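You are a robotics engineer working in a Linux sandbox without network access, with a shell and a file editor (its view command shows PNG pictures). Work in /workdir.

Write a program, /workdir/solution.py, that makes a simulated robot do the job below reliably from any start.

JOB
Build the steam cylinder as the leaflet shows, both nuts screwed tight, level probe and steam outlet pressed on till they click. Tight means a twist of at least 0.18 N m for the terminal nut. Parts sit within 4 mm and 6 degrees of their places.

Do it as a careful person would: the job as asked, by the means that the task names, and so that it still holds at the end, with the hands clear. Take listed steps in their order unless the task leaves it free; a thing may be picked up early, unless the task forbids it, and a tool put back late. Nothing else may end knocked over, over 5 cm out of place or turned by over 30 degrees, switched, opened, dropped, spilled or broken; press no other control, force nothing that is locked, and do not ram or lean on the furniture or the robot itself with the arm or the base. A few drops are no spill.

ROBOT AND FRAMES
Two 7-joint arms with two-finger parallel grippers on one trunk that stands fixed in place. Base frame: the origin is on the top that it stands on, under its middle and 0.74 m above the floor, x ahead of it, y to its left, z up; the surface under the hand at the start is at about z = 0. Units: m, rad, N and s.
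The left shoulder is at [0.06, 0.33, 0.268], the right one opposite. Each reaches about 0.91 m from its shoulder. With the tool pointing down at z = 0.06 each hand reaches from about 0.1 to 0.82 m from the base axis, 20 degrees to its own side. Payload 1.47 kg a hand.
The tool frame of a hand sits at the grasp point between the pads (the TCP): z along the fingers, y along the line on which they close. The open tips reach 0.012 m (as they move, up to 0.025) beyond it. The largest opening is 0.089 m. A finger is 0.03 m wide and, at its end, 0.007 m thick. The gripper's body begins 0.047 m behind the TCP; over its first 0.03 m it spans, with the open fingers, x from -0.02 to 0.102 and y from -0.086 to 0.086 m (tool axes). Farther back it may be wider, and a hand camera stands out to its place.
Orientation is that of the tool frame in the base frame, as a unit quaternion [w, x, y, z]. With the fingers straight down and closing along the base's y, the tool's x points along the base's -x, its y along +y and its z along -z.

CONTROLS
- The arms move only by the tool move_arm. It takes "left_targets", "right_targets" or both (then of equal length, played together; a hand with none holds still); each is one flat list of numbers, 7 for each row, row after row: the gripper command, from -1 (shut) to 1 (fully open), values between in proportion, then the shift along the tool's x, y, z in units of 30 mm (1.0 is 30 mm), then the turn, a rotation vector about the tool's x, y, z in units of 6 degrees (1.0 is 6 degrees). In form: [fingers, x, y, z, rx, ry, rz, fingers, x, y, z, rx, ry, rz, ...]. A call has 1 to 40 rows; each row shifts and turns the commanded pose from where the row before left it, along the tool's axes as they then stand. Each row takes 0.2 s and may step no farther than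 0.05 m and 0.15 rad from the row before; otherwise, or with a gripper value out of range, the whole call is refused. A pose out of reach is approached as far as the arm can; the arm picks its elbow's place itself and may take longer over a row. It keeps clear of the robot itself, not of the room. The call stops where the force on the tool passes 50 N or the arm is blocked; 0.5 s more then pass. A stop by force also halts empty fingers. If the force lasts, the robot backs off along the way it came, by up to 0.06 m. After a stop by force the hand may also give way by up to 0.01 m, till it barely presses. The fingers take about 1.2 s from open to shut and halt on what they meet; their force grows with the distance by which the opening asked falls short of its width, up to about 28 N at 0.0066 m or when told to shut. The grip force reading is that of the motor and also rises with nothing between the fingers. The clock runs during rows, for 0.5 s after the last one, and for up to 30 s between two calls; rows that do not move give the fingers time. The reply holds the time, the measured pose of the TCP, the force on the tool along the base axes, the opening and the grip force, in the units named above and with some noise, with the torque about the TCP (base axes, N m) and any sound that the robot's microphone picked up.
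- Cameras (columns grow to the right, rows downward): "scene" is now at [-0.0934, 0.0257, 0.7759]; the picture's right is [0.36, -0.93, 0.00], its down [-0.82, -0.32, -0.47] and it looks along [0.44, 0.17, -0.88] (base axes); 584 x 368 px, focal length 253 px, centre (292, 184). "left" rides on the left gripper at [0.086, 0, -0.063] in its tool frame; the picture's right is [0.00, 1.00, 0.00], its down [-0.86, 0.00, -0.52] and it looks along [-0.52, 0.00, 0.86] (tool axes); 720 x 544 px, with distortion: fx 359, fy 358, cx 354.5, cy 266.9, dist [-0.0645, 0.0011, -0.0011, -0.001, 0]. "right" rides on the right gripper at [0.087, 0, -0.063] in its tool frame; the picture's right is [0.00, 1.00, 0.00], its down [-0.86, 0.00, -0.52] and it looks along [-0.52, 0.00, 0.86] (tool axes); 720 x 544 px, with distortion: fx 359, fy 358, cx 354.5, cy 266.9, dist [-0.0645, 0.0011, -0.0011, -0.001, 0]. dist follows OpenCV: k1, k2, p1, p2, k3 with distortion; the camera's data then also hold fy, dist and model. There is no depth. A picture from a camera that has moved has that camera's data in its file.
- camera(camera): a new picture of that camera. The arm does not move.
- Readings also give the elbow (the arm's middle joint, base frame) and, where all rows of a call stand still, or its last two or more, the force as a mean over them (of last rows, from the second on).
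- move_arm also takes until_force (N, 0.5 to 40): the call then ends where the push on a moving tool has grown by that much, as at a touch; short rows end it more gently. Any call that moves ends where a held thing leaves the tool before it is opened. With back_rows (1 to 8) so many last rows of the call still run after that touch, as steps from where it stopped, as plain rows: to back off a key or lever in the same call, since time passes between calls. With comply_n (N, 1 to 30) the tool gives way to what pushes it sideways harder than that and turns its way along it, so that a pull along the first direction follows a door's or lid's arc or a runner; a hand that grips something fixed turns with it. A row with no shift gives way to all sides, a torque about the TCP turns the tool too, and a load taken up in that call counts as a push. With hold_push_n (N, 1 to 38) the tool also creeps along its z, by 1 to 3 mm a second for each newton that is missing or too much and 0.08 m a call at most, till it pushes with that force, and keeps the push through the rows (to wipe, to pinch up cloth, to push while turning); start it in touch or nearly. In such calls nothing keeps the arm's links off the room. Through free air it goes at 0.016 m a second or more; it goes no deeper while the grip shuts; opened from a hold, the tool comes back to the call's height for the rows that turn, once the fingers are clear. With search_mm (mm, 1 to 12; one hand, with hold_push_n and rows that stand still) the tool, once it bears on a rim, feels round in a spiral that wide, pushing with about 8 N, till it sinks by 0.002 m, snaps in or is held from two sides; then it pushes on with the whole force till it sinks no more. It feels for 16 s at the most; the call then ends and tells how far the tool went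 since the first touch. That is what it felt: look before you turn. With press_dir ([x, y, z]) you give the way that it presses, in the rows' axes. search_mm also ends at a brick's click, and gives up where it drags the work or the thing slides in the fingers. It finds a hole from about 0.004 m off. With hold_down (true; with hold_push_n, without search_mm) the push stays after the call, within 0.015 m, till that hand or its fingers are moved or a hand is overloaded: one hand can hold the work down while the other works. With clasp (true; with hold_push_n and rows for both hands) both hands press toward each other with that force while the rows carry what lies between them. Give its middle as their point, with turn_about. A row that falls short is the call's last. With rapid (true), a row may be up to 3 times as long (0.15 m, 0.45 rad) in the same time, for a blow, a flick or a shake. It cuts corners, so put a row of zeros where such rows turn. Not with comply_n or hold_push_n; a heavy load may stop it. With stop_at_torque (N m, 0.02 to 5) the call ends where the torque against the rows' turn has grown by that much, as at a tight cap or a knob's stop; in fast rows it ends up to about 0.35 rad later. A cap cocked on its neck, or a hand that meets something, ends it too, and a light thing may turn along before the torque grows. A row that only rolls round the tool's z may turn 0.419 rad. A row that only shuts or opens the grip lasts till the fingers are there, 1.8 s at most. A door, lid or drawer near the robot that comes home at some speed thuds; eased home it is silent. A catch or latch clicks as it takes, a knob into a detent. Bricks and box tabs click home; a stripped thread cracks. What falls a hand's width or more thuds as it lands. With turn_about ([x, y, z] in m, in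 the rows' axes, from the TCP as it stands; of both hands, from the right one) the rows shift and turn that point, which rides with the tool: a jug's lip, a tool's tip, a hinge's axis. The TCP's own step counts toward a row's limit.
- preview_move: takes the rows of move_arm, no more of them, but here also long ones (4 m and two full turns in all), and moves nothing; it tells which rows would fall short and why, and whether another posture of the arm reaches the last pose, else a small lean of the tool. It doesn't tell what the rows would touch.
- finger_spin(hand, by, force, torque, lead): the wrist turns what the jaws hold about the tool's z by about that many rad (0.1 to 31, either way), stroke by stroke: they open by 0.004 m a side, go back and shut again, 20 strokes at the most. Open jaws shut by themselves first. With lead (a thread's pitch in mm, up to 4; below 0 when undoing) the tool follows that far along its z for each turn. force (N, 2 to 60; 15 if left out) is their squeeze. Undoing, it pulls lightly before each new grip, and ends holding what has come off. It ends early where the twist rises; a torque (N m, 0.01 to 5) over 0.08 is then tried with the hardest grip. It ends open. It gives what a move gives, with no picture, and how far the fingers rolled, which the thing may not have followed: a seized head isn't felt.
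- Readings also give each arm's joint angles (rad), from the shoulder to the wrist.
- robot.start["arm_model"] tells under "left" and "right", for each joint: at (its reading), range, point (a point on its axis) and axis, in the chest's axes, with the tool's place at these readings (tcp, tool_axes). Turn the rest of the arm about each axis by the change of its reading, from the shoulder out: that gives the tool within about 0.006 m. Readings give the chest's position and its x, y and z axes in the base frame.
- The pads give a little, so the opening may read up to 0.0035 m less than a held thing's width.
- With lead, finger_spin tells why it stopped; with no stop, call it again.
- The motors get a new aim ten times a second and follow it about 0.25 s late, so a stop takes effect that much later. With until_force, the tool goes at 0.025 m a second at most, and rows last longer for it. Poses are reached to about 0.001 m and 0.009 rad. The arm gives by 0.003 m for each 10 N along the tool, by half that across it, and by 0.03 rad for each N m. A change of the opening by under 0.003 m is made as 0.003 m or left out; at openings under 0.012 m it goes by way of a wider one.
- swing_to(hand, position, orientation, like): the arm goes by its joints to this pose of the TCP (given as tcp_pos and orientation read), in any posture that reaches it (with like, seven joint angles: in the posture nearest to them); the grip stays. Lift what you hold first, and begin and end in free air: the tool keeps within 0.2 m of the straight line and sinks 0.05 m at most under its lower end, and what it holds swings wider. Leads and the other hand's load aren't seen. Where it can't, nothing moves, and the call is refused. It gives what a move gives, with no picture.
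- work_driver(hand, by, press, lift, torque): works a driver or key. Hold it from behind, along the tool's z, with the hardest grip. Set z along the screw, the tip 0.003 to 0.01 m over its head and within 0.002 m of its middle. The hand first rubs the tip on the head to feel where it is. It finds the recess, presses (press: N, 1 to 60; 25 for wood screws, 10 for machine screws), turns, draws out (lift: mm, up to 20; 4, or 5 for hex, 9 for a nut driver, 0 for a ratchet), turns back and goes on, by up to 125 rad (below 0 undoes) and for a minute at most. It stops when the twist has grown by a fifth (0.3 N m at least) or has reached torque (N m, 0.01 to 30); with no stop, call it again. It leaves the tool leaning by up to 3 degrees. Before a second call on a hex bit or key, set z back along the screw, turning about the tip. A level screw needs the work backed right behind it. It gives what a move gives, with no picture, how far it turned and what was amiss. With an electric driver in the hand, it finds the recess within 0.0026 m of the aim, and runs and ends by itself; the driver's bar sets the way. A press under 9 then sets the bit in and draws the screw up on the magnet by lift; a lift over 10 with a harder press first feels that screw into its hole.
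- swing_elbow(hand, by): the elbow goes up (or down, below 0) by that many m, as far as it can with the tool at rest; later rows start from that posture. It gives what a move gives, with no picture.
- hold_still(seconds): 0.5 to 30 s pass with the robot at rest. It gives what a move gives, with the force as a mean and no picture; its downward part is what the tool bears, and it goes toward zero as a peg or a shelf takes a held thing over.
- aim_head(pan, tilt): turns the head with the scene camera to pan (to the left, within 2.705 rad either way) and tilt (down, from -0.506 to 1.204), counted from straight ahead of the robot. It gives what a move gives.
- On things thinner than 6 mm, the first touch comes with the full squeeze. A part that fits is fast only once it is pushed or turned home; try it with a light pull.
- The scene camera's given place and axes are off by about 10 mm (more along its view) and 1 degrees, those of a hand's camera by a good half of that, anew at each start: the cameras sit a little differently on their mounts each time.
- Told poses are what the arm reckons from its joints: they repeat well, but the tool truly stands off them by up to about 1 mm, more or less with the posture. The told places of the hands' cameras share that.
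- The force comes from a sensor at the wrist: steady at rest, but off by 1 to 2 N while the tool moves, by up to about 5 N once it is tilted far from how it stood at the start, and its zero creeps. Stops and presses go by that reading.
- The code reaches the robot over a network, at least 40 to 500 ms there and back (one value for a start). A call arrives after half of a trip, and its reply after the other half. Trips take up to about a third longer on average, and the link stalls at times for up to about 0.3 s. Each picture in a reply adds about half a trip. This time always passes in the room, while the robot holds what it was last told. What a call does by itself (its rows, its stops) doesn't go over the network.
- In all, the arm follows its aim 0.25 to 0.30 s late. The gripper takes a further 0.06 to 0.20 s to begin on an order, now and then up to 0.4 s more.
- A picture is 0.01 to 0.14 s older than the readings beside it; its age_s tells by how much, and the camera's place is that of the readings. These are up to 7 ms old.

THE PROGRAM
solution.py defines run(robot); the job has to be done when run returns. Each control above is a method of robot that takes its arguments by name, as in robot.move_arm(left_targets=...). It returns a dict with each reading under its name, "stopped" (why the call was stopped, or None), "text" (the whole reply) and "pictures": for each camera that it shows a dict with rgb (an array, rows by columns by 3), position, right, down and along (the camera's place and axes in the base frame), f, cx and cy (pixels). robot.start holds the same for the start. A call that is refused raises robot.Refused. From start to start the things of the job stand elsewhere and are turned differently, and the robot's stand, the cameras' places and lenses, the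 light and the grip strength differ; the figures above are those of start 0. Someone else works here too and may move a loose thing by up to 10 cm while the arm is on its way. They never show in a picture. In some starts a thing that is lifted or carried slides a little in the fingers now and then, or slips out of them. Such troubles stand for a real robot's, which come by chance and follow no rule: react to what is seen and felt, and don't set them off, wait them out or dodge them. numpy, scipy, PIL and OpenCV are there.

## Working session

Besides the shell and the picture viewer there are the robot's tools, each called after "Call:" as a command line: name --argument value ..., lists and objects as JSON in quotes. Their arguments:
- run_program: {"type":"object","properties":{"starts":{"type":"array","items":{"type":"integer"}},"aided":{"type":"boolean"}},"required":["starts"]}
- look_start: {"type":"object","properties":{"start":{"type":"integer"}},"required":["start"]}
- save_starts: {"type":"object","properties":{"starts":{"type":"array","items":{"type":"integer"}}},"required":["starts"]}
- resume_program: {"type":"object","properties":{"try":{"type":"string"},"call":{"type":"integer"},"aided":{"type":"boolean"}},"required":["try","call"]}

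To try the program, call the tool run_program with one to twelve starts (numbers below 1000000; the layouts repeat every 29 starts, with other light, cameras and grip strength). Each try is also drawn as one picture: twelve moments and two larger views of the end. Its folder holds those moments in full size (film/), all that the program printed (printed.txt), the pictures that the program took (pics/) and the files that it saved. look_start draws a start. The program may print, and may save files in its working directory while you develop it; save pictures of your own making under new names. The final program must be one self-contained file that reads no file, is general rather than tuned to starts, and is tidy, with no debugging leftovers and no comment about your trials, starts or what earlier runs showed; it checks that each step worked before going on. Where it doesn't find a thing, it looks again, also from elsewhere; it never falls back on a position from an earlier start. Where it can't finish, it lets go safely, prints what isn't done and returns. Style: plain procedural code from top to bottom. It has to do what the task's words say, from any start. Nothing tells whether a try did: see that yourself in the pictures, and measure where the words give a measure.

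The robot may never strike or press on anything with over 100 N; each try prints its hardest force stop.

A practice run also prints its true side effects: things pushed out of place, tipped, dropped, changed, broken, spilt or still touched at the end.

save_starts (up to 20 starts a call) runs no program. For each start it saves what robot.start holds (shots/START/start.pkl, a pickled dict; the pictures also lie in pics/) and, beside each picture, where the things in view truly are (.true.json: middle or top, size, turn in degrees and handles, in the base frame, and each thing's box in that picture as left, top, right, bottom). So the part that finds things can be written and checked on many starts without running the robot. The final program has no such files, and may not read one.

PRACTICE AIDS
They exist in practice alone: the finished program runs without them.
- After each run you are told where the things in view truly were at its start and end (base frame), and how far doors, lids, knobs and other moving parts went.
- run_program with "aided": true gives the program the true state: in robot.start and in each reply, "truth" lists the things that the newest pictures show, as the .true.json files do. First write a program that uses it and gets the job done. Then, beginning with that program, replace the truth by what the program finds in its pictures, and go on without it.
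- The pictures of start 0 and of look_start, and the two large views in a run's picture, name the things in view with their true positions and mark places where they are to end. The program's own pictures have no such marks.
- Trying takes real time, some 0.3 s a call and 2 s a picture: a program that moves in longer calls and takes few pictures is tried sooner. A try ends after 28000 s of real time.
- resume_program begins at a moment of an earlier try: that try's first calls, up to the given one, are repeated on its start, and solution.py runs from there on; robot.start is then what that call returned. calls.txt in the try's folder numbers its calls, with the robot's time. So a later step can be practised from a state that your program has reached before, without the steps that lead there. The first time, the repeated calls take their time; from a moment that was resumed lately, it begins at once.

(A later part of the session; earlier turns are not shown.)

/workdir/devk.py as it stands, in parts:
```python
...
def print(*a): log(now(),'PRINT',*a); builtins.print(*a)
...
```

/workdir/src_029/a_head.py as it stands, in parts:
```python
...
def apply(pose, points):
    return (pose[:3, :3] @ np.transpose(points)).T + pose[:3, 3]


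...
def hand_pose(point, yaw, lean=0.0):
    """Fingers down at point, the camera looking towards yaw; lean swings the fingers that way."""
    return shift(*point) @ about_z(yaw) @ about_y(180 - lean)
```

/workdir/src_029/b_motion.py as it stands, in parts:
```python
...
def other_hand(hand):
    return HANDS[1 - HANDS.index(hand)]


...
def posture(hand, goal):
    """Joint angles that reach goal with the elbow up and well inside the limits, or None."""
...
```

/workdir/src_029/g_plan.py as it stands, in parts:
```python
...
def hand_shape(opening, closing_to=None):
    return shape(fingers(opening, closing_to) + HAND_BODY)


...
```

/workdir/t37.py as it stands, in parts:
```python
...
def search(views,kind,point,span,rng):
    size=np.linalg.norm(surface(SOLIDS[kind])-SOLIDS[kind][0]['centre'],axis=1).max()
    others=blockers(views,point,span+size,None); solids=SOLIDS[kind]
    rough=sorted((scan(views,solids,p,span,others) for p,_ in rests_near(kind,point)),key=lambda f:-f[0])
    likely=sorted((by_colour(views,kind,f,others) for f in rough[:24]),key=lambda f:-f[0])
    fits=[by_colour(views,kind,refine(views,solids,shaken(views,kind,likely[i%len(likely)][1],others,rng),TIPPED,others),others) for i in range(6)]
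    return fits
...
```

```bash
cd /workdir && cat > t50.py <<'E'
from t44 import *
import re
P=hand_shape(0.04)['points']
def dist(h,g):
    p=apply(g,P); o=ROBOT['arms'][other_hand(h)]['point'][0]
    d=np.linalg.norm(p[:,:2]-o[:2],axis=1)
    return [d[(p[:,2]>a)&(p[:,2]<b)].min(initial=1)*1000 for a,b in ((0,.17),(.17,.35),(.35,.6))]
seen=set(); bad=[]
for f in glob.glob('runs/02[2-9]*/log.txt'):
    for l in open(f):
        m=re.search(r'(PREVIEW|NOSWING) (\w+) \[([^\]]*)\] y(\S+) l(\S+)(.*)',l)
        if m and (m.group(1)=='NOSWING' or 'other arm' in l):
            h=m.group(2); g=hand_pose(np.array(eval(m.group(3)))/1000,float(m.group(4)),float(m.group(5)))
            key=(m.group(1),h,tuple(np.round(g[:3,3]/.01)),round(float(m.group(4))%360/10))
            if key in seen or posture(h,g) is None or min(dist(h,g))>200: continue
            seen.add(key); bad.append((min(dist(h,g)),m.group(1),h,m.group(3),m.group(4),m.group(5),np.round(dist(h,g)),re.findall(r'row \d+(?=:)|another|no clear',l)))
for b in sorted(bad,key=lambda b:b[0]): print(*b[1:])
ok=[]
for f in glob.glob('runs/02[2-9]*/calls.log'):
    for l in open(f):
        m=re.search(r'(move_|swing) ([lr]) .*p \[([^\]]*)\] y(\S+) l(\S+)',l)
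        if m and 'out of reach' not in l:
            h={'l':'left','r':'right'}[m.group(2)]; p=np.array(eval(m.group(3)))/1000
            if np.linalg.norm(p[:2]-ROBOT['arms'][other_hand(h)]['point'][0][:2])>.27: continue
            g=hand_pose(p,float(m.group(4)),float(m.group(5))); key=('ok',h,tuple(np.round(g[:3,3]/.02)),round(float(m.group(4))%360/10))
            if key in seen: continue
            seen.add(key); ok.append((min(dist(h,g)),h,m.group(1),m.group(3),m.group(4),m.group(5),np.round(dist(h,g))))
print('OK')
for b in sorted(ok,key=lambda b:b[0])[:22]: print(*b[1:])
E
python3 t50.py
```

```text
NOSWING right 129.3, 75.9, 283.3 76 -68 [1000.   93.   87.] []
NOSWING left 151.1, -161.7, 285.0 45 0 [1000.   88.   88.] []
NOSWING left 150.5, -160.6, 255.0 45 0 [1000.   89.   89.] []
NOSWING left 150.5, -160.6, 230.0 45 0 [1000.   89.  127.] []
NOSWING right 132.1, 73.2, 283.3 76 -68 [1000.   97.   90.] []
NOSWING right 132.1, 73.2, 253.3 76 -68 [1000.   90.   90.] []
NOSWING right 132.1, 73.2, 228.3 76 -68 [1000.   90.   97.] []
NOSWING right 231.1, 47.8, 283.3 -261 -68 [1000.  112.   90.] []
NOSWING right 231.1, 47.8, 253.3 -261 -68 [1000.   91.   90.] []
NOSWING right 231.1, 47.8, 228.3 -261 -68 [1000.   90.   95.] []
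PREVIEW left 207.4, -242.9, 126.5 45 -20 [145.  91. 207.] ['row 3', 'no clear']
NOSWING right 119.2, 16.8, 283.3 76 -68 [1000.  114.   93.] []
PREVIEW left 150.4, -160.8, 285.8 89 0 [1000.   98.   98.] ['row 2', 'another']
PREVIEW left 150.4, -160.8, 285.0 89 0 [1000.   98.   98.] ['row 2', 'another']
PREVIEW right 138.4, 148.4, 127.8 -45 0 [169.  98. 156.] ['row 6', 'another']
NOSWING right 138.4, 148.4, 285.0 -45 0 [1000.   98.   98.] []
NOSWING left 249.5, -293.7, 283.3 -228 -68 [1000.   99.  112.] []
PREVIEW left 151.1, -161.7, 124.5 90 0 [149.  99. 149.] ['row 1', 'no clear']
PREVIEW left 150.5, -160.6, 204.8 90 0 [1000.   99.  138.] ['row 1', 'no clear']
NOSWING right 138.4, 148.4, 285.0 -90 0 [1000.   99.   99.] []
PREVIEW right 138.4, 148.4, 127.8 -90 0 [167.  99. 156.] ['row 1', 'no clear']
NOSWING left 160.4, -151.3, 285.0 45 0 [1000.  101.  101.] []
NOSWING left 160.4, -151.3, 255.0 45 0 [1000.  101.  101.] []
NOSWING left 160.4, -151.3, 230.0 45 0 [1000.  101.  140.] []
PREVIEW left 161.1, -150.9, 132.3 45 0 [183. 102. 164.] ['row 8', 'no clear']
NOSWING right 223.5, 229.5, 285.0 0 0 [1000.  103.  103.] []
NOSWING right 223.5, 229.5, 255.0 0 0 [1000.  103.  103.] []
NOSWING right 223.5, 229.5, 230.0 0 0 [1000.  103.  134.] []
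NOSWING right 225.4, 230.1, 285.0 0 0 [1000.  104.  104.] []
PREVIEW right 225.4, 230.1, 147.9 0 0 [161. 104. 151.] ['row 1', 'no clear']
PREVIEW right 224.9, 228.7, 148.2 0 0 [161. 105. 151.] ['row 2', 'no clear']
PREVIEW left 171.6, -151.2, 130.0 45 0 [190. 106. 169.] ['row 9', 'no clear']
NOSWING left 171.6, -151.2, 285.0 45 0 [1000.  106.  106.] []
PREVIEW right 179.0, 148.6, 285.8 -52 -0 [1000.  112.  112.] ['row 2', 'no clear']
PREVIEW left 160.4, -151.3, 127.9 90 0 [167. 113. 163.] ['row 1', 'another']
PREVIEW left 160.4, -151.3, 207.9 90 0 [1000.  113.  149.] ['row 1', 'no clear']
NOSWING right 179.4, 148.1, 285.0 -52 0 [1000.  113.  113.] []
PREVIEW right 179.4, 148.1, 83.6 -52 0 [113. 113. 175.] ['row 2', 'another']
NOSWING left 133.0, -127.5, 285.0 90 0 [1000.  114.  114.] []
NOSWING left 133.0, -127.5, 255.0 90 0 [1000.  114.  114.] []
NOSWING left 133.0, -127.5, 230.0 90 0 [1000.  114.  151.] []
NOSWING left 172.3, -140.0, 285.0 45 0 [1000.  117.  117.] []
NOSWING left 172.3, -140.0, 255.0 45 0 [1000.  117.  117.] []
NOSWING left 172.3, -140.0, 230.0 45 0 [1000.  117.  155.] []
NOSWING left 133.0, -127.5, 285.0 45 0 [1000.  118.  118.] []
NOSWING left 133.0, -127.5, 255.0 45 0 [1000.  118.  118.] []
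NOSWING left 133.0, -127.5, 230.0 45 0 [1000.  118.  154.] []
PREVIEW right 237.0, -5.6, 159.6 -261 -68 [ 223.  118. 1000.] ['row 4', 'no clear']
NOSWING right 116.2, 141.5, 288.6 -45 -20 [1000.  165.  122.] []
PREVIEW left 172.0, -150.4, 130.2 90 0 [171. 122. 170.] ['row 2', 'another']
NOSWING left 151.1, -161.7, 285.0 -225 0 [1000.  123.  123.] []
PREVIEW left 151.1, -161.7, 124.5 -225 0 [123. 123. 149.] ['row 5', 'no clear']
NOSWING left 151.1, -161.7, 285.0 -45 0 [1000.  123.  123.] []
NOSWING left 232.1, -236.3, 283.3 -228 -68 [1000.  124.  139.] []
NOSWING left 150.5, -160.6, 255.0 -225 0 [1000.  124.  132.] []
NOSWING left 150.5, -160.6, 230.0 -225 0 [1000.  124.  132.] []
NOSWING left 150.5, -160.6, 255.0 -45 0 [1000.  124.  132.] []
NOSWING left 150.5, -160.6, 230.0 -45 0 [1000.  124.  132.] []
NOSWING left 155.6, -163.3, 285.0 -207 0 [1000.  125.  125.] []
NOSWING left 155.6, -163.3, 255.0 -207 0 [1000.  125.  138.] []
NOSWING left 155.6, -163.3, 230.0 -207 0 [1000.  125.  138.] []
NOSWING left 156.2, -157.2, 285.0 18 0 [1000.  126.  126.] []
NOSWING left 156.2, -157.2, 255.0 18 0 [1000.  126.  126.] []
NOSWING left 156.2, -157.2, 230.0 18 0 [1000.  126.  135.] []
NOSWING left 156.3, -161.3, 285.0 -192 -0 [1000.  126.  126.] []
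NOSWING left 156.3, -161.3, 255.0 -192 -0 [1000.  126.  134.] []
NOSWING left 156.3, -161.3, 230.0 -192 -0 [1000.  126.  134.] []
NOSWING left 151.1, -161.7, 285.0 -180 0 [1000.  127.  127.] []
PREVIEW left 151.1, -161.7, 124.5 -180 0 [127. 127. 149.] ['row 3', 'another']
PREVIEW left 151.1, -161.7, 124.5 0 0 [127. 127. 149.] ['row 2', 'another']
PREVIEW left 151.1, -161.7, 285.0 -180 0 [1000.  127.  127.] ['row 1', 'no clear']
NOSWING left 151.1, -161.7, 285.0 0 0 [1000.  127.  127.] []
NOSWING left 150.5, -160.6, 255.0 -180 0 [1000.  127.  128.] []
NOSWING left 150.5, -160.6, 230.0 -180 0 [1000.  127.  128.] []
NOSWING left 150.5, -160.6, 255.0 0 0 [1000.  127.  128.] []
NOSWING left 150.5, -160.6, 230.0 0 0 [1000.  127.  128.] []
PREVIEW left 172.3, -140.0, 139.6 90 0 [187. 129. 179.] ['row 3', 'another']
PREVIEW left 239.9, -252.3, 134.1 90 0 [129. 129. 154.] ['row 2', 'another']
NOSWING right 138.4, 148.4, 285.0 -135 0 [1000.  130.  130.] []
PREVIEW right 138.4, 148.4, 285.0 -135 0 [1000.  130.  130.] ['row 3', 'no clear']
NOSWING right 138.4, 148.4, 285.0 0 0 [1000.  131.  131.] []
PREVIEW right 138.4, 148.4, 285.0 0 0 [1000.  131.  131.] ['row 1', 'no clear']
PREVIEW left 208.3, -201.4, 134.3 90 0 [140. 132. 154.] ['row 1', 'another']
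PREVIEW left 208.3, -201.4, 285.0 90 0 [1000.  134.  132.] ['row 2', 'another']
PREVIEW left 208.3, -201.4, 134.3 -90 0 [140. 132. 154.] ['row 1', 'another']
PREVIEW left 208.3, -201.4, 285.0 -90 0 [1000.  140.  132.] ['row 2', 'another']
PREVIEW right 118.6, 130.5, 120.7 -45 -20 [177. 133. 240.] ['row 1', 'another']
PREVIEW left 150.5, -160.6, 124.8 -135 0 [159. 136. 150.] ['row 1', 'another']
PREVIEW left 150.5, -160.6, 204.8 -135 0 [1000.  136.  138.] ['row 2', 'no clear']
NOSWING left 160.4, -151.3, 285.0 -225 0 [1000.  137.  137.] []
NOSWING left 160.4, -151.3, 255.0 -225 0 [1000.  137.  146.] []
NOSWING left 160.4, -151.3, 230.0 -225 0 [1000.  137.  146.] []
NOSWING left 160.4, -151.3, 285.0 -45 0 [1000.  137.  137.] []
NOSWING left 160.4, -151.3, 255.0 -45 0 [1000.  137.  146.] []
NOSWING left 160.4, -151.3, 230.0 -45 0 [1000.  137.  146.] []
PREVIEW left 161.1, -150.9, 285.0 -225 0 [1000.  137.  137.] ['row 2', 'no clear']
PREVIEW left 150.5, -160.6, 124.8 -90 0 [150. 137. 150.] ['row 2', 'another']
PREVIEW left 150.5, -160.6, 204.8 -90 0 [1000.  137.  138.] ['row 2', 'no clear']
PREVIEW left 139.5, -101.8, 285.8 89 0 [1000.  139.  139.] ['row 2', 'another']
PREVIEW left 139.5, -101.8, 285.0 89 0 [1000.  139.  139.] ['row 2', 'another']
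PREVIEW left 160.4, -151.3, 127.9 -180 0 [141. 141. 163.] ['row 2', 'another']
PREVIEW left 160.4, -151.3, 127.9 0 0 [141. 141. 163.] ['row 2', 'another']
PREVIEW left 160.4, -151.3, 207.9 0 0 [1000.  141.  141.] ['row 2', 'no clear']
NOSWING left 171.6, -151.2, 285.0 -225 0 [1000.  142.  142.] []
PREVIEW left 171.6, -151.2, 285.0 -225 0 [1000.  142.  142.] ['row 2', 'no clear']
NOSWING left 140.2, -102.7, 285.0 45 0 [1000.  144.  144.] []
PREVIEW left 133.0, -127.5, 136.6 0 0 [148. 147. 173.] ['row 1', 'another']
NOSWING left 133.0, -127.5, 285.0 -225 0 [1000.  149.  149.] []
NOSWING left 133.0, -127.5, 255.0 -225 0 [1000.  149.  152.] []
PREVIEW left 133.0, -127.5, 285.0 -225 0 [1000.  149.  149.] ['row 3', 'no clear']
PREVIEW left 133.0, -127.5, 255.0 -225 0 [1000.  149.  152.] ['row 3', 'no clear']
PREVIEW right 226.3, 177.7, 147.0 0 0 [187. 150. 183.] ['row 5', 'another']
PREVIEW left 172.3, -140.0, 139.6 -225 0 [172. 152. 179.] ['row 1', 'another']
NOSWING left 214.6, -178.9, 283.3 -228 -68 [1000.  153.  180.] []
PREVIEW right 223.1, 178.9, 227.0 -90 0 [1000.  154.  158.] ['row 3', 'another']
PREVIEW right 223.5, 179.9, 243.3 -90 0 [1000.  154.  158.] ['row 3', 'another']
NOSWING right 224.6, 178.3, 285.0 -90 0 [1000.  156.  156.] []
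NOSWING right 225.2, 179.4, 285.0 -90 0 [1000.  156.  156.] []
PREVIEW right 225.5, 180.0, 242.5 -90 0 [1000.  156.  159.] ['row 3', 'another']
PREVIEW right 164.6, 90.3, 285.8 -52 -0 [1000.  157.  157.] ['row 3', 'another']
NOSWING left 160.4, -110.3, 288.6 90 -20 [1000.  212.  164.] []
PREVIEW left 140.2, -102.7, 285.0 -180 0 [1000.  173.  173.] ['row 2', 'another']
PREVIEW left 128.7, -42.8, 285.8 89 0 [1000.  190.  190.] ['row 3', 'another']
OK
left swing 185.5, -272.7, 285.0 -177 -0 [1000.  103.   82.]
left swing 207.6, -243.3, 288.1 45 -20 [1000.  145.   91.]
left swing 220.7, -273.2, 288.5 -0 -20 [1000.  142.   92.]
left swing 181.8, -273.2, 233.7 4 -45 [1000.   96.  100.]
left swing 174.4, -273.3, 233.8 -176 25 [1000.   98.  119.]
left move_ 149.2, -160.8, 71.7 90 0 [ 98. 131. 149.]
left move_ 149.6, -160.5, 25.8 90 0 [  99.  138. 1000.]
left move_ 149.8, -160.0, 55.7 90 0 [  99.  132. 1000.]
left swing 152.3, -160.7, 285.0 90 -0 [1000.  100.  100.]
right swing 211.4, 282.6, 284.7 -180 0 [1000.  126.  102.]
left move_ 224.7, -283.1, 42.2 87 0 [ 103.  110. 1000.]
left move_ 225.4, -283.4, 87.9 87 0 [104. 104. 130.]
left move_ 225.6, -283.4, 132.3 87 -0 [104. 104. 130.]
left swing 225.6, -282.6, 287.9 87 0 [1000.  104.  104.]
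right move_ 178.9, 148.7, 37.8 -52 -0 [ 112.  163. 1000.]
right move_ 179.6, 149.1, 68.0 -52 -0 [112. 150. 175.]
right move_ 179.6, 148.0, 83.2 -52 0 [113. 113. 176.]
left swing 252.4, -238.1, 284.4 53 -0 [1000.  118.  118.]
left move_ 252.8, -238.6, 86.1 53 -0 [119. 119. 171.]
left move_ 253.1, -238.3, 101.2 53 -0 [119. 119. 172.]
left move_ 253.3, -237.5, 40.3 53 -0 [ 119.  160. 1000.]
left swing 172.1, -150.8, 285.0 -270 -0 [1000.  122.  122.]
```

```bash
cd /workdir && ls && wc -l src/*.py && cat src/a_head.py src/b_motion.py
```

```text
__pycache__
a.txt
a0.txt
allmock.sh
b.txt
b0.txt
build.py
cal.pkl
calL0.npy
dev.py
dev2.py
devinj.py
devk.py
e1.py
e2.py
e3.py
e4.py
e5.py
e6.py
ed.py
final.py
fits_false.pkl
fits_true.pkl
gs.py
loader.py
loader_inj.py
m1.pkl
m1.py
m2.pkl
m2.py
meas.py
mock.py
mont.py
o.png
odd.pkl
off.py
pics
reg.pkl
reg.py
runs
shots
solution.py
src
src_021
src_023
src_026
src_027
src_028
src_029
st.pkl
st.txt
st30.pkl
st33.pkl
st36.pkl
st39.pkl
st40.pkl
st44.pkl
st45.pkl
st54.pkl
start0
t1.py
t10.py
t11.py
t12.py
t13.py
t14.py
t2.py
t20.py
t21.out
t21.py
t22.py
t23.py
t24.py
t25.py
t26.py
t27.py
t28.py
t29.py
t3.py
t30.py
t31.py
t32.py
t33.py
t34.py
t35.py
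t36.py
t37.py
t38.py
t39.py
t4.py
t40.py
t41.py
t42.py
t43.py
t44.py
t45.py
t46.py
t47.py
t48.pkl
t48.py
t49.py
t5.py
t50.py
t6.py
t7.py
t8.py
t8h.py
t9.py
t_ik.py
tab.py
v
   96 src/a_head.py
  154 src/b_motion.py
  107 src/c_solids.py
   86 src/d_kit.py
  158 src/e_vision.py
  247 src/f_find.py
  226 src/g_plan.py
  246 src/h_move.py
  110 src/i_handle.py
  226 src/j_build.py
 1656 total
"""Builds the steam cylinder from its kit, in the order of the leaflet.

Lengths are in metres and poses are 4 x 4 matrices in the base frame. Every part is
described by a few tubes and boxes; these serve both to measure its pose from the
edges in the hand cameras' pictures and to keep the grippers clear of it.
"""
from contextlib import suppress
from functools import lru_cache
from itertools import accumulate, islice, product

import cv2
import numpy as np
from scipy.ndimage import map_coordinates
from scipy.spatial.transform import Rotation

HANDS = ("left", "right")
UP = np.array([0.0, 0.0, 1.0])
FULL_OPENING = 0.0889

ROBOT = {}    # the robot, its arm model and its newest readings
AIM = {}      # commanded pose of each hand
OPENING = {}  # commanded opening of each hand
CLICKS = []   # when the microphone heard something snap home


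class Trouble(Exception):
    """A step did not go as planned."""


# ---------------------------------------------------------------- poses

def shift(x=0.0, y=0.0, z=0.0):
    pose = np.eye(4)
    pose[:3, 3] = x, y, z
    return pose


def turn(vector):
    pose = np.eye(4)
    pose[:3, :3] = cv2.Rodrigues(np.array(vector, float))[0]
    return pose


def nudge(values):
    """The pose for three shifts and three turns, or a pose for each row of such values."""
    values = np.array(values, float)
    pose = np.tile(np.eye(4), values.shape[:-1] + (1, 1))
    pose[..., :3, :3], pose[..., :3, 3] = Rotation.from_rotvec(values[..., 3:6]).as_matrix(), values[..., :3]
    return pose


def about_z(degrees):
    return turn([0, 0, np.radians(degrees)])


def about_y(degrees):
    return turn([0, np.radians(degrees), 0])


def turn_vector(matrix):
    return cv2.Rodrigues(matrix[:3, :3])[0].ravel()


def inverse(pose):
    return np.linalg.inv(pose)


def apply(pose, points):
    return (pose[:3, :3] @ np.transpose(points)).T + pose[:3, 3]


def unit(vectors):
    return vectors / np.maximum(np.linalg.norm(vectors, axis=-1, keepdims=True), 1e-12)


def heading(vector):
    return np.degrees(np.arctan2(vector[1], vector[0]))


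def tilt(pose):
    return np.degrees(np.arccos(np.clip(pose[2, 2], -1, 1)))


def wrapped(degrees, period=360):
    return (degrees + period / 2) % period - period / 2


def is_near(pose, other, distance, degrees):
    return (np.linalg.norm(pose[:3, 3] - other[:3, 3]) < distance
            and np.linalg.norm(turn_vector(inverse(pose) @ other)) < np.radians(degrees))


def hand_pose(point, yaw, lean=0.0):
    """Fingers down at point, the camera looking towards yaw; lean swings the fingers that way."""
    return shift(*point) @ about_z(yaw) @ about_y(180 - lean)


# ---------------------------------------------------------------- arms

def call(control, **arguments):
    reply = getattr(ROBOT["robot"], control)(**arguments)
    ROBOT["now"].update(reply)
    if any(line.startswith("heard") and "snap" in line for line in reply["text"].splitlines()):
        CLICKS.append(reply["time_s"])
    return reply


def other_hand(hand):
    return HANDS[1 - HANDS.index(hand)]


def reading(hand, name):
    return ROBOT["now"][hand + "_" + name]


def tool_pose(hand):
    w, x, y, z = reading(hand, "orientation")
    pose = shift(*reading(hand, "tcp_pos"))
    pose[:3, :3] = Rotation.from_quat([x, y, z, w]).as_matrix()
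    return pose


def arm_model(told):
    """The arm in the base frame, with each joint as a twist matrix."""
    model = {key: np.array(value, float) for key, value in told.items()}
    model["point"] += ROBOT["now"]["chest position"]
    model["tool"] = shift(*(model["tcp"] + ROBOT["now"]["chest position"]))
    model["tool"][:3, :3] = model["tool_axes"].T
    model["twists"] = np.zeros((7, 4, 4))
    model["twists"][:, :3, :3] = np.cross(np.eye(3), model["axis"][:, None])
    model["twists"][:, :3, 3] = np.cross(model["point"], model["axis"])
    return model


def arm_chain(model, joints):
    """For each link the pose that takes it from where the model has it to where these angles put it."""
    change, twists = (joints - model["at"])[:, None, None], model["twists"]
    steps = np.eye(4) + np.sin(change) * twists + (1 - np.cos(change)) * twists @ twists
    return np.array(list(accumulate(steps, np.matmul)))


def solve_arm(model, goal, elbow):
    """Joint angles that put the tool at goal with the third joint at elbow, or None."""
    outward = apply(goal, [0, 0, -0.2]) - model["point"][0]
    joints = np.array([np.radians(heading(outward)) * model["axis"][0, 2], 0.2, elbow, 1.6, 0, 1.3, 0])
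    moving = [0, 1, 3, 4, 5, 6]
    for count in range(20):
        links = arm_chain(model, joints)
        tool, twists = links[6] @ model["tool"], links @ model["twists"] @ inverse(links)
        axes = twists[:, [2, 0, 1], [1, 2, 0]]
        error = np.concatenate([goal[:3, 3] - tool[:3, 3], 0.3 * turn_vector(goal @ inverse(tool))])
        if count == 0:
            joints[6] = error[3:] @ axes[6] / 0.3
        elif np.linalg.norm(error) < 3e-4:
            return wrapped(joints, 2 * np.pi)
        else:
            jacobian = np.hstack([(twists @ tool[:, 3])[:, :3], 0.3 * axes])[moving]
            step = np.linalg.solve(jacobian @ jacobian.T + 2e-5 * np.eye(6), jacobian @ error)
            joints[moving] += step * min(1, 0.5 / max(abs(step).max(), 1e-9))
    return None


def posture(hand, goal):
    """Joint angles that reach goal with the elbow up and well inside the limits, or None."""
    model = ROBOT["arms"][hand]
    for elbow in (0, 0.5, -0.5):
        joints = solve_arm(model, goal, elbow)
        if joints is None or joints[3] < 0.55:
            return None
        if (joints > model["range"][:, 0] + 0.08).all() and (joints < model["range"][:, 1] - 0.08).all() and joints[5] > 0.2:
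            return joints
    return None


def poses_between(start, goal, step):
    """Poses along the straight way, both ends included, at most step apart."""
    travel, spin = goal[:3, 3] - start[:3, 3], turn_vector(inverse(start) @ goal)
    count = int(np.clip(np.ceil(max(np.linalg.norm(travel) / step, np.linalg.norm(spin) / 0.13)), 1, 40))
    return [shift(*(travel * share)) @ start @ turn(spin * share) for share in np.linspace(0, 1, count + 1)]


def rows_to(hand, goal, step):
    """The arguments for move_arm that take the hand straight to goal."""
    poses, rows = poses_between(AIM[hand], goal, step), []
    for before, after in zip(poses, poses[1:]):
        change = inverse(before) @ after
        rows += [np.clip(2 * OPENING[hand] / FULL_OPENING - 1, -1, 1), *change[:3, 3] / 0.03, *turn_vector(change) / np.radians(6)]
    return {hand + "_targets": [float(value) for value in rows]}


def reachable(hand, goal):
    return "every row is in reach" in ROBOT["robot"].preview_move(**rows_to(hand, goal, 0.04))["text"]


def move(hand, goal, step=0.03, **options):
    """Moves in a straight line. With options, a stop is left for the caller to judge."""
    start = AIM[hand]
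    reply = call("move_arm", **rows_to(hand, goal, step), **options)
    reached = tool_pose(hand)
    short = "out of reach" in reply["text"]
    if reply["stopped"] and "until_force" in options and not short:
        way = unit(goal[:3, 3] - start[:3, 3])
        AIM[hand] = shift(*(way * (way @ (reached[:3, 3] - goal[:3, 3])))) @ goal
    elif reply["stopped"] or short or "hold_push_n" in options:
        AIM[hand] = reached
    else:
        AIM[hand] = goal
    if short or (reply["stopped"] and not options):
        raise Trouble("the %s hand was stopped: %s" % (hand, reply["stopped"] or "out of reach"))
    return reply


def settle(hand, goal, tip=(0, 0, 0)):
    """Trims away what the joints' friction leaves between the tool's point tip and its place at goal."""
    for _ in range(3):
        error = apply(goal, tip) - apply(tool_pose(hand), tip)
        if np.linalg.norm(error[:2]) < 0.0003:
            break
        move(hand, shift(*(0.7 * error[:2])) @ AIM[hand])


def jaws(hand, opening):
    OPENING[hand] = opening
    move(hand, AIM[hand])
    return reading(hand, "gripper_width")


def swing(hand, goal):
    """Goes by the joints to goal, through free air. False if the arm cannot take that pose."""
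    joints = posture(hand, goal)
    if joints is None:
        return False
    x, y, z, w = Rotation.from_matrix(goal[:3, :3]).as_quat().tolist()
    try:
        reply = call("swing_to", hand=hand, position=goal[:3, 3].tolist(), orientation=[w, x, y, z],
                     like=joints.tolist())
    except ROBOT["robot"].Refused:
        return False
    AIM[hand] = tool_pose(hand) if reply["stopped"] else goal
    if reply["stopped"]:
        raise Trouble("the %s hand was stopped: %s" % (hand, reply["stopped"]))
    return True


def connect(robot):
    ROBOT.update(robot=robot, now=dict(robot.start), arms={})
    for hand in HANDS:
        ROBOT["arms"][hand] = arm_model(robot.start["arm_model"][hand])
        AIM[hand] = tool_pose(hand)
        OPENING[hand] = reading(hand, "gripper_width")
```

```bash
cd /workdir && cat src/g_plan.py src/h_move.py
```

```text
# ---------------------------------------------------------------- planning grasps

def site(z, width, depth, rank=0, y=0, turned=(0, 0, 0), least=5):
    """A place for the pads, in mm. They close along its y; the tips pass it by depth, or by least when they lean. Rank 0 is best."""
    return {"frame": shift(0, y / 1000, z / 1000) @ turn(np.radians(turned)), "width": width / 1000,
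            "depth": depth / 1000, "least": min(least, depth) / 1000, "rank": rank}


ENDWAYS = (90, 0, 0)
SITES = {
    "strainer": [site(99, 12.8, 10), site(70, 30.2, 12, 2)],
    "electrode": [site(145, 5.7, 24, turned=(0, 0, 90)), site(145, 5.7, 24, 2)],
    "bar": [site(5, 26, 3.5, turned=(0, 0, 90))] + [site(8, 26, 5, 1, y, (0, 0, 90)) for y in (-47, 47)],
    "gasket": [site(2.5, 8.4, 2, 0, y) for y in (71.4, -71.4)],
    "lid": [site(16, 24, 8, turned=(0, 0, angle)) for angle in range(0, 360, 15)],
    "washer": [site(2.4, 24, 4.5), site(3.8, 24, 4.5, 4, least=0)],
    "nut": [site(9, 25.6, 5), site(6, 25.6, 5, 1), site(12.5, 25.6, 5, 1), site(7, 14, 7, 3, turned=ENDWAYS)],
    "probe": [site(46, 16, 8), site(18, 4.8, 6, 3), site(28, 55.8, 6, 4, turned=ENDWAYS)],
    "outlet": [site(36, 22.8, 9), site(10, 33.6, 9, 1), site(23, 45.8, 9, 3, turned=ENDWAYS)],
}
LEANS = (0, -15, -30, 15, 25, 33, -45, -68)
MOST_SLOPE = 0.28  # of the line on which the fingers close

# The tilts in which a part is laid down to be gripped anew, the one nearest to its seat first; and where.
STAGES = {"strainer": (0, 90), "electrode": (94,), "nut": (0, 90, 180), "probe": (90,), "outlet": (101, 0, 180)}
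SPOTS = [(0.09, -0.36), (0.04, -0.36), (0.12, -0.33), (-0.125, -0.27), (-0.125, -0.2), (0.05, 0.14), (0.05, 0.22),
         (-0.125, -0.12), (0.12, -0.11), (0.05, 0.29), (-0.06, 0.28)]

# Round the board: table, leaflet, wall, what stands beyond its two ends, and the room under the shell's rim.
SURROUNDINGS = [box(-600, 600, -900, 900, -50, 0), box(385, 500, -900, 900, 0, 900), box(185, 400, -40, 900, 0, 60),
                box(215, 400, -40, 900, 0, 130), box(250, 400, -40, 900, 0, 270),
                box(-170, 170, -900, -440, 0, 78), box(-170, 170, -900, -475, 0, 150), box(-200, 200, 440, 900, 0, 60),
                tube(81, 12, 133, hole=74)]
TRUNK = [tube(55, 0, 800), tube(65, 0, 340, x=60, y=330), tube(65, 0, 340, x=60, y=-330)]
ROOMY, TIGHT, GROUND_GAP = 0.004, 0.001, 0.0012
TRAVEL_LEVEL, OVER_STUDS = 0.26, 0.205
FAILED = []  # hand and pose of the grasps that have just failed


def shape(solids, pose=np.eye(4)):
    """Solids prepared for clearance checks."""
    return {"solids": solids, "points": apply(pose, surface(solids, 0.005)), "back": inverse(pose),
            "centres": np.array([solid["centre"] for solid in solids]), "sizes": np.array([solid["size"] for solid in solids])}


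@lru_cache(maxsize=None)
def hand_shape(opening, closing_to=None):
    return shape(fingers(opening, closing_to) + HAND_BODY)


@lru_cache(maxsize=None)
def part_shape(kind):
    return shape(SOLIDS[kind])


def obstacles(*without):
    """All that the hands must keep off, but for these parts."""
    return [shape(*body) for body in bodies(*without) + [(SURROUNDINGS, SCENE["board"]), (TRUNK, np.eye(4))]]


def keeps_off(points, body, margin):
    """Whether all the points stay margin away from the body."""
    local = apply(body["back"], points)
    near = (body["centres"] + body["sizes"] + margin > local.min(axis=0)) & (body["centres"] - body["sizes"] - margin < local.max(axis=0))
    return all(distance_to(body["solids"][k], local).min() >= margin for k in np.flatnonzero(near.all(axis=1)))


def is_clear(body, pose, room, margin):
    """Whether the body stays margin away from what is beside it and GROUND_GAP above what is under it."""
    pose = shift(z=max(margin - GROUND_GAP, 0)) @ pose
    points, back = apply(pose, body["points"]), inverse(pose)
    return (all(keeps_off(points, other, margin) for other in room)
            and all(keeps_off(apply(back, other["points"]), body, margin) for other in room))


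def lean_of(tool):
    return np.degrees(np.arctan2(-tool[..., 2, 0], -tool[..., 2, 2]))


def outward_heading(hand, point):
    return heading(point[:2] - ROBOT["arms"][hand]["point"][0][:2])


def strain(hand, tool):
    """How awkward a pose is: the arm folded or stretched, the wrist rolled far, the hand leaning."""
    distance = np.linalg.norm(tool[:2, 3] - ROBOT["arms"][hand]["point"][0][:2])
    roll = wrapped(heading(tool[:3, 1]) + 90 - outward_heading(hand, tool[:3, 3]))
    return 4 * abs(distance - 0.4) + abs(roll) / 360 + abs(lean_of(tool)) / 12 + 8 * abs(tool[2, 1])


def raised(tool, points, level):
    """The tool's pose, lifted until none of the points that ride with it is below level."""
    return shift(z=max(0, level - apply(tool, points)[:, 2].min())) @ tool


def in_reach(hand, tool, points, room):
    """Whether the arm can come down to this pose with its forearm clear of the room."""
    model, joints = ROBOT["arms"][hand], posture(hand, tool)
    if joints is None or posture(hand, raised(shift(z=0.09) @ tool, points, OVER_STUDS + 0.025)) is None:
        return False
    if any(hand == failed[0] and is_near(tool, failed[1], 0.05, 12) for failed in FAILED):
        return False
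    if np.linalg.norm(tool[:2, 3] - ROBOT["arms"][other_hand(hand)]["point"][0][:2]) < 0.19:
        return False
    links = arm_chain(model, joints)
    forearm = np.linspace(apply(links[5], model["point"][5]), apply(links[3], model["point"][3]), 10)[:8]
    return all(keeps_off(forearm, other, 0.052) for other in room)


def turned_copies(kind, pose):
    """The poses in which the part looks just the same."""
    if kind not in SYMMETRY:
        pose = shift(*pose[:3, 3]) @ about_z(heading(pose[:3, 2])) @ about_y(tilt(pose))
    return pose @ TURNS[::SYMMETRY.get(kind, 15) // 15]


def fingerprint(pose):
    return (pose.round(4) + 0).tobytes()


def pad_points(place, lean, headroom):
    """Where on the pad the site may lie so that the pad's lower corner stays off the ground: across and depth."""
    sine, cosine = np.sin(np.radians(lean)), np.cos(np.radians(lean))
    options = [(across, min(place["depth"], (headroom - GROUND_GAP - 0.0003 - 0.015 * abs(sine) + across * sine) / cosine))
               for across in np.array([0, 4, -4, 8, -8, 11, -11]) / 1000]
    options = [(across, depth) for across, depth in options if depth >= (place["least"] if lean else 0)]
    options = options[:1] + [option for option in options[1:] if abs(option[0]) == 0.008]
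    return options + [(across, depth / 2) for across, depth in options if not lean]


def grasps(kind, pose):
    """All ways to take the part, best first. Each has the tool's pose and the grip: the part in the tool's frame."""
    found, tried = [], set()
    bottom = apply(pose, part_shape(kind)["points"])[:, 2].min()
    levels = sorted(levels_near(middle(kind, pose)), key=lambda level: abs(level - bottom))[:2]
    for place, copy in product(SITES[kind], turned_copies(kind, pose)):
        frame = copy @ place["frame"]
        pitch = np.degrees(np.arctan2(-frame[2, 0], frame[2, 2]))
        facing = frame @ about_y(-pitch)
        if abs(frame[2, 1]) > MOST_SLOPE or fingerprint(facing) in tried:
            continue
        tried.add(fingerprint(facing))
        height = frame[2, 3] - abs(frame[2, 1]) * (place["width"] / 2 + 0.012)
        for lean in LEANS:
            for across, depth in {pad for level in levels for pad in pad_points(place, lean, height - level)}:
                pad = shift(across, 0, finger_reach(place["width"]) - depth)
                hold = pad @ about_y(lean - 180)
                tool, grip = facing @ inverse(hold), hold @ about_y(pitch) @ inverse(place["frame"])
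                cost = place["rank"] + 150 * (place["depth"] - depth) + 150 * abs(across)
                found += [{"kind": kind, "hand": hand, "tool": tool, "grip": grip, "width": place["width"], "pad": pad,
                           "cost": cost + strain(hand, tool)} for hand in HANDS]
    return sorted(found, key=lambda grasp: grasp["cost"])


def load_points(grasp):
    """Points of the hand and of the part that it holds, in the tool's frame."""
    return np.vstack([hand_shape(grasp["width"])["points"], apply(grasp["grip"], part_shape(grasp["kind"])["points"])])


def opening_for(grasp, margin):
    return grasp["width"] + 3 * margin + 0.002


def can_take(grasp, room, margin):
    return (is_clear(hand_shape(opening_for(grasp, margin), grasp["width"]), grasp["tool"], room, margin)
            and is_clear(hand_shape(grasp["width"] + 0.002), inverse(grasp["grip"]), [part_shape(grasp["kind"])], 0.0002)
            and in_reach(grasp["hand"], grasp["tool"], load_points(grasp), room))


def is_flimsy(grasp):
    """Whether only a corner of the pads holds a nut; that is good for turning it over on the spot, but not for carrying it."""
    return grasp["kind"] == "nut" and lean_of(grasp["tool"]) < -50


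def goal_at(kind, pose, lowest_lean, highest_lean):
    return {"pose": pose, "copies": turned_copies(kind, pose), "leans": (lowest_lean, highest_lean)}


def placements(grasp, goal, room):
    """Poses of the tool that bring the part to the goal and leave the hand room to open, best first."""
    opened = hand_shape(grasp["width"] + 0.007, grasp["width"])
    tools = goal["copies"] @ inverse(grasp["grip"])
    tools = tools[(abs(tools[:, 2, 1]) < MOST_SLOPE) & (lean_of(tools) > goal["leans"][0]) & (lean_of(tools) < goal["leans"][1])]
    if is_flimsy(grasp):
        tools = [tool for tool in tools if is_near(tool, grasp["tool"], 0.06, 95)]
    for margin, low in product((ROOMY, 0.0005), sorted(tools, key=lambda tool: strain(grasp["hand"], tool))):
        tool = raised(low, opened["points"], BOARD_TOP + GROUND_GAP + 0.0003)
        if (tool[2, 3] - low[2, 3] < (0.02 if grasp["kind"] == "washer" else 0.009) and is_clear(opened, tool, room, margin)
                and in_reach(grasp["hand"], tool, load_points(grasp), room)):
            yield tool


def transfers(kind, pose, goals, room, margins):
    """Each grasp that can bring the part from this pose to one of the goals, with that goal."""
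    reached = {}
    for margin, grasp in product(margins, grasps(kind, pose)):
        key = (grasp["hand"], fingerprint(grasp["grip"]), is_flimsy(grasp) and fingerprint(grasp["tool"]))
        if key not in reached:
            reached[key] = next((goal for goal in goals if next(placements(grasp, goal, room), None) is not None), None)
        if reached[key] and (margin >= ROOMY or lean_of(grasp["tool"]) > -40) and can_take(grasp, room, margin):
            yield dict(grasp, opening=opening_for(grasp, margin)), reached[key]


def free_spots(kind, part_tilt, room):
    """Goals on the board where the part can be laid down in this tilt."""
    headings = (0, 90) if kind == "bar" else (0,) if part_tilt % 180 == 0 else (45, 75, 100)
    for spot, angle in product(SPOTS, headings):
        pose = resting(kind, apply(SCENE["board"], [*spot, 0]), BOARD_TOP, part_tilt, angle)
        if is_clear(part_shape(kind), shift(z=0.002) @ pose, room, 0.012):
            yield goal_at(kind, pose, -46, 46)


def plans(part, seat, room):
    """Grasps with their goals: the seat if that can be done at once, else a spot from which to go on."""
    kind = part["kind"]
    yield from transfers(kind, part["pose"], [seat], room, (ROOMY, TIGHT))
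    known = [seat]
    for part_tilt in STAGES.get(kind, (0,)):
        onward = list(known)
        spots = (spot for spot in free_spots(kind, part_tilt, room) if np.linalg.norm((spot["pose"] - part["pose"])[:3, 3]) > 0.01
                 and any(transfers(kind, spot["pose"], onward, room, (0.006,))))
        while some := list(islice(spots, 3)):
            yield from transfers(kind, part["pose"], some, room, (ROOMY, TIGHT))
            known += some


# ---------------------------------------------------------------- getting about

PARKING = {"left": hand_pose((0.3, 0.55, 0.33), 180), "right": hand_pose((0.3, -0.52, 0.33), 180)}
HELD = {}  # the grasp by which a hand holds a part


def riding(hand):
    """Points of the hand and of what it holds, in the tool's frame."""
    return load_points(HELD[hand]) if hand in HELD else hand_shape(0.018)["points"]


def has_hold(hand, grasp):
    return abs(reading(hand, "gripper_width") - grasp["width"]) < 0.0035


def check_hold(hand):
    if hand in HELD and not has_hold(hand, HELD[hand]):
        raise Trouble("the %s has slipped" % HELD[hand]["kind"])


def creep(hand, goal, force=8, step=0.005):
    """Moves slowly and stops at a touch. True if the way was free."""
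    stopped = move(hand, goal, step, until_force=force)["stopped"]
    check_hold(hand)
    return not stopped


def glide(hand, goal, force=8):
    """Moves slowly along a way that should be free."""
    if not creep(hand, goal, force):
        raise Trouble("the %s hand met something on its way" % hand)


def whole_room():
    """The obstacles for brisk moves. They include the room over the cylinder, where a part may just have been set."""
    return obstacles() + [shape([tube(62, 133, 1000 * OVER_STUDS)], SCENE["shell"])]


def is_free(hand, pose, room, margin):
    """Whether the hand, with its load or at any opening, stays margin away from the room and twice that above it."""
    pose = shift(z=-2 * margin) @ pose
    if hand not in HELD:
        return is_clear(hand_shape(FULL_OPENING, 0), pose, room, margin)
    return (is_clear(hand_shape(HELD[hand]["width"]), pose, room, margin)
            and is_clear(part_shape(HELD[hand]["kind"]), pose @ HELD[hand]["grip"], room, margin))


def hover_over(hand, tool):
    """The lowest pose straight above this one from which the way up is free."""
    room, hover = whole_room(), raised(tool, riding(hand), TRAVEL_LEVEL)
    for height in np.arange(0, hover[2, 3] - tool[2, 3], 0.015)[::-1]:
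        if not is_free(hand, shift(z=height) @ tool, room, 0.012):
            break
        hover = shift(z=height) @ tool
    return hover


def tops(hand, tool):
    """Poses at travelling height: straight above this one, then drawn in towards the shoulder."""
    inward = unit(ROBOT["arms"][hand]["point"][0][:2] - tool[:2, 3])
    return [shift(*(distance * inward)) @ raised(tool, riding(hand), TRAVEL_LEVEL) for distance in (0, 0.06, 0.12)]


def is_at(hand, goal):
    return is_near(AIM[hand], goal, 0.0005, 0.1)


def go_straight(hand, goal):
    """Moves briskly to goal if the straight way is free and in reach. True if the hand is there."""
    if not is_at(hand, goal):
        room = whole_room()
        if not (all(is_free(hand, pose, room, 0.006) for pose in poses_between(AIM[hand], goal, 0.02)[1:-1]) and reachable(hand, goal)):
            return False
        move(hand, goal)
        check_hold(hand)
    return True


def keeps_posture(hand, goal):
    """Whether all joints turn smoothly on the straight way to goal."""
    joints = [reading(hand, "joint angles")] + [posture(hand, pose) for pose in poses_between(AIM[hand], goal, 0.03)]
    return all(angles is not None for angles in joints) and abs(np.diff(joints, axis=0)).max() < 0.5


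def travel(hand, goal):
    """Swings to goal, in two legs if it is too far for one. True if the hand is there."""
    back = (AIM[hand] - goal)[:3, 3]
    halfway = raised(shift(*(back / 2)) @ goal, riding(hand), TRAVEL_LEVEL)
    arrived = swing(hand, goal) or (np.linalg.norm(back) > 0.4 and swing(hand, halfway) and swing(hand, goal))
    check_hold(hand)
    return arrived


def rise(hand):
    """Rises slowly while things are near; a part that catches on its way up gets a second pull."""
    hover = hover_over(hand, AIM[hand])
    if not (is_at(hand, hover) or creep(hand, hover, 15)):
        glide(hand, hover, 15)


def lift_clear(hand):
    """Rises until the hand and its load are above everything on the board."""
    rise(hand)
    if not any(go_straight(hand, top) for top in tops(hand, AIM[hand])):
        raise Trouble("the %s hand cannot rise" % hand)


def park(hand):
    if not is_at(hand, PARKING[hand]):
        lift_clear(hand)
        if not travel(hand, PARKING[hand]):
            raise Trouble("the %s hand cannot get out of the way" % hand)


def approach(hand, goal, opening):
    """Brings the hand to goal from above, with this opening. False if the arm cannot get there."""
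    park(other_hand(hand))
    rise(hand)
    hover = hover_over(hand, goal)
    if not (np.linalg.norm((AIM[hand] - goal)[:2, 3]) < 0.09 and keeps_posture(hand, hover) and go_straight(hand, hover)):
        lift_clear(hand)
        if not any(travel(hand, top) and go_straight(hand, hover) for top in tops(hand, goal)):
            return False
    if opening != OPENING[hand]:
        jaws(hand, opening)
    if not is_at(hand, goal):
        if not reachable(hand, goal):
            return False
        glide(hand, goal)
    return True


# ---------------------------------------------------------------- looking round

CAMERA = (0.086, 0, -0.063)  # in the tool's frame
OVERVIEW_LINES = {"left": (0.26, 0.12), "right": (-0.22, -0.04)}
OVERVIEWS = ((0.36, 0, -20), (0.28, 180, -10), (0.4, 90, -10))  # x, yaw and lean of the hand, one for each round
SEARCH_ORDER = ("electrode", "strainer", "lid", "gasket", "bar", "outlet", "probe", "washer", "nut")


def views_from(hand, tools):
    return [look(hand) for tool in tools if approach(hand, tool, FULL_OPENING)]


def overview(hand, x, yaw, lean):
    return views_from(hand, [hand_pose((x, y, 0.31), yaw, lean) for y in OVERVIEW_LINES[hand]])


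def views_round_shell(hand):
    place = SCENE["shell"][:2, 3]
    return views_from(hand, [hand_pose((*place, 0.28), outward_heading(hand, place) + roll) for roll in (45, 135, 225, 315)])


def get_bearings():
    """Finds the shell and the board, and measures how both cameras sit. Gives the views of the board."""
    BUILT[:] = [dict(solid) for solid in SOLIDS["shell"]]
    for viewpoint in OVERVIEWS:
        views = []
        for hand in HANDS:
            far_views = overview(hand, *viewpoint)
            MOUNT[hand] = np.eye(4)
            if not views:
                _, SCENE["shell"] = find_shell(far_views)
            round_views = views_round_shell(hand)
            if len(round_views) < 3 or calibrate(hand, round_views, far_views) < SURE:
                break
            views += far_views
        else:
            return views
    raise Trouble("the cylinder shell was not found")


def close_views(point, without=None):
    """Two views of the point from near by and from different sides, as far as the arms allow."""
    room, views = obstacles(without), []
    options = [(hand, hand_pose(point, yaw, lean) @ shift(z=-distance), distance)
               for hand, yaw, lean, distance in product(HANDS, range(0, 360, 45), (0, -20), (0.12, 0.2, 0.28))]
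    for hand, tool, _ in sorted(options, key=lambda option: strain(*option[:2]) + 15 * option[2]):
        if views and (hand != views[0]["hand"] or tool[:3, 1] @ views[0]["tool"][:3, 1] > 0.2):
            continue
        hidden = any(hidden_by(solid, apply(inverse(pose), [point + 0.006 * UP]), apply(inverse(pose) @ tool, CAMERA))[0]
                     for solids, pose in bodies(without) for solid in solids)
        opened = hand_shape(FULL_OPENING)
        if not hidden and is_clear(opened, shift(z=-0.02) @ tool, room, 0.012) and in_reach(hand, tool, opened["points"], room):
            views += views_from(hand, [tool])
            if len(views) == 2:
                break
    return views


def inspect(part):
    """Looks closely at a part and notes how it lies. False if it is not there."""
    point = middle(part["kind"], part["pose"])
    score, pose = identify(close_views(point, part), part["kind"], point, 0.014, part)
    if score > PLAUSIBLE:
        gap = support_gap(part["kind"], pose)
        part["pose"] = shift(z=-gap * (abs(gap) < 0.003)) @ pose
    return score > PLAUSIBLE


def is_new(part):
    """Whether the part lies neither where a known one does nor on the seat of its twin."""
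    known = [middle(other["kind"], other["pose"]) for other in LOOSE]
    known += [apply(SCENE["shell"], np.array(step[1:4]) / 1000) for step in STEPS if step[0] == part["kind"] and step[2]]
    return all(np.linalg.norm((place - middle(part["kind"], part["pose"]))[:2]) > 0.014 for place in known)


def note_parts(views, kind, count, urgent):
    """Notes up to count parts of this kind; it looks closely at those that are doubtful or urgent."""
    for score, pose in leads(views, kind, count):
        part = {"kind": kind, "pose": pose}
        if is_new(part) and ((score > SURE and not urgent) or inspect(part)) and is_new(part):
            LOOSE.append(part)
            count -= 1
            if not count:
                break


def take_stock(kinds, views=None):
    """Finds where these parts lie, looking again from elsewhere for any that is missing."""
    LOOSE.clear()
    for viewpoint in OVERVIEWS:
        views = views or [view for hand in HANDS for view in overview(hand, *viewpoint)]
        for kind in SEARCH_ORDER:
            if missing := kinds.count(kind) - sum(part["kind"] == kind for part in LOOSE):
                note_parts(views, kind, missing, kind == kinds[0])
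        if len(LOOSE) == len(kinds):
            break
        views = None


def review_cylinder(views, others):
    """Measures anew where the cylinder stands."""
    _, SCENE["shell"] = refine(views, BUILT, SCENE["shell"], (1, 1, 0.5, 0.01, 0.01, 0.5), others, SCENE["shell"])


def review_pins(views, others):
    """Measures anew how the pins in the cylinder lean."""
    for pin in BUILT:
        if pin["name"] in PINS and not pin.get("held"):
            rest = [solid for solid in BUILT if solid is not pin]
            score, pose = follow(views, [pin], SCENE["shell"], 0.006, (1, 1, 0.01, 0.01, 0.01, 0.01), others + [(rest, SCENE["shell"])])
            if score > PLAUSIBLE:
                pin["centre"] = apply(inverse(SCENE["shell"]) @ pose, pin["centre"])
```

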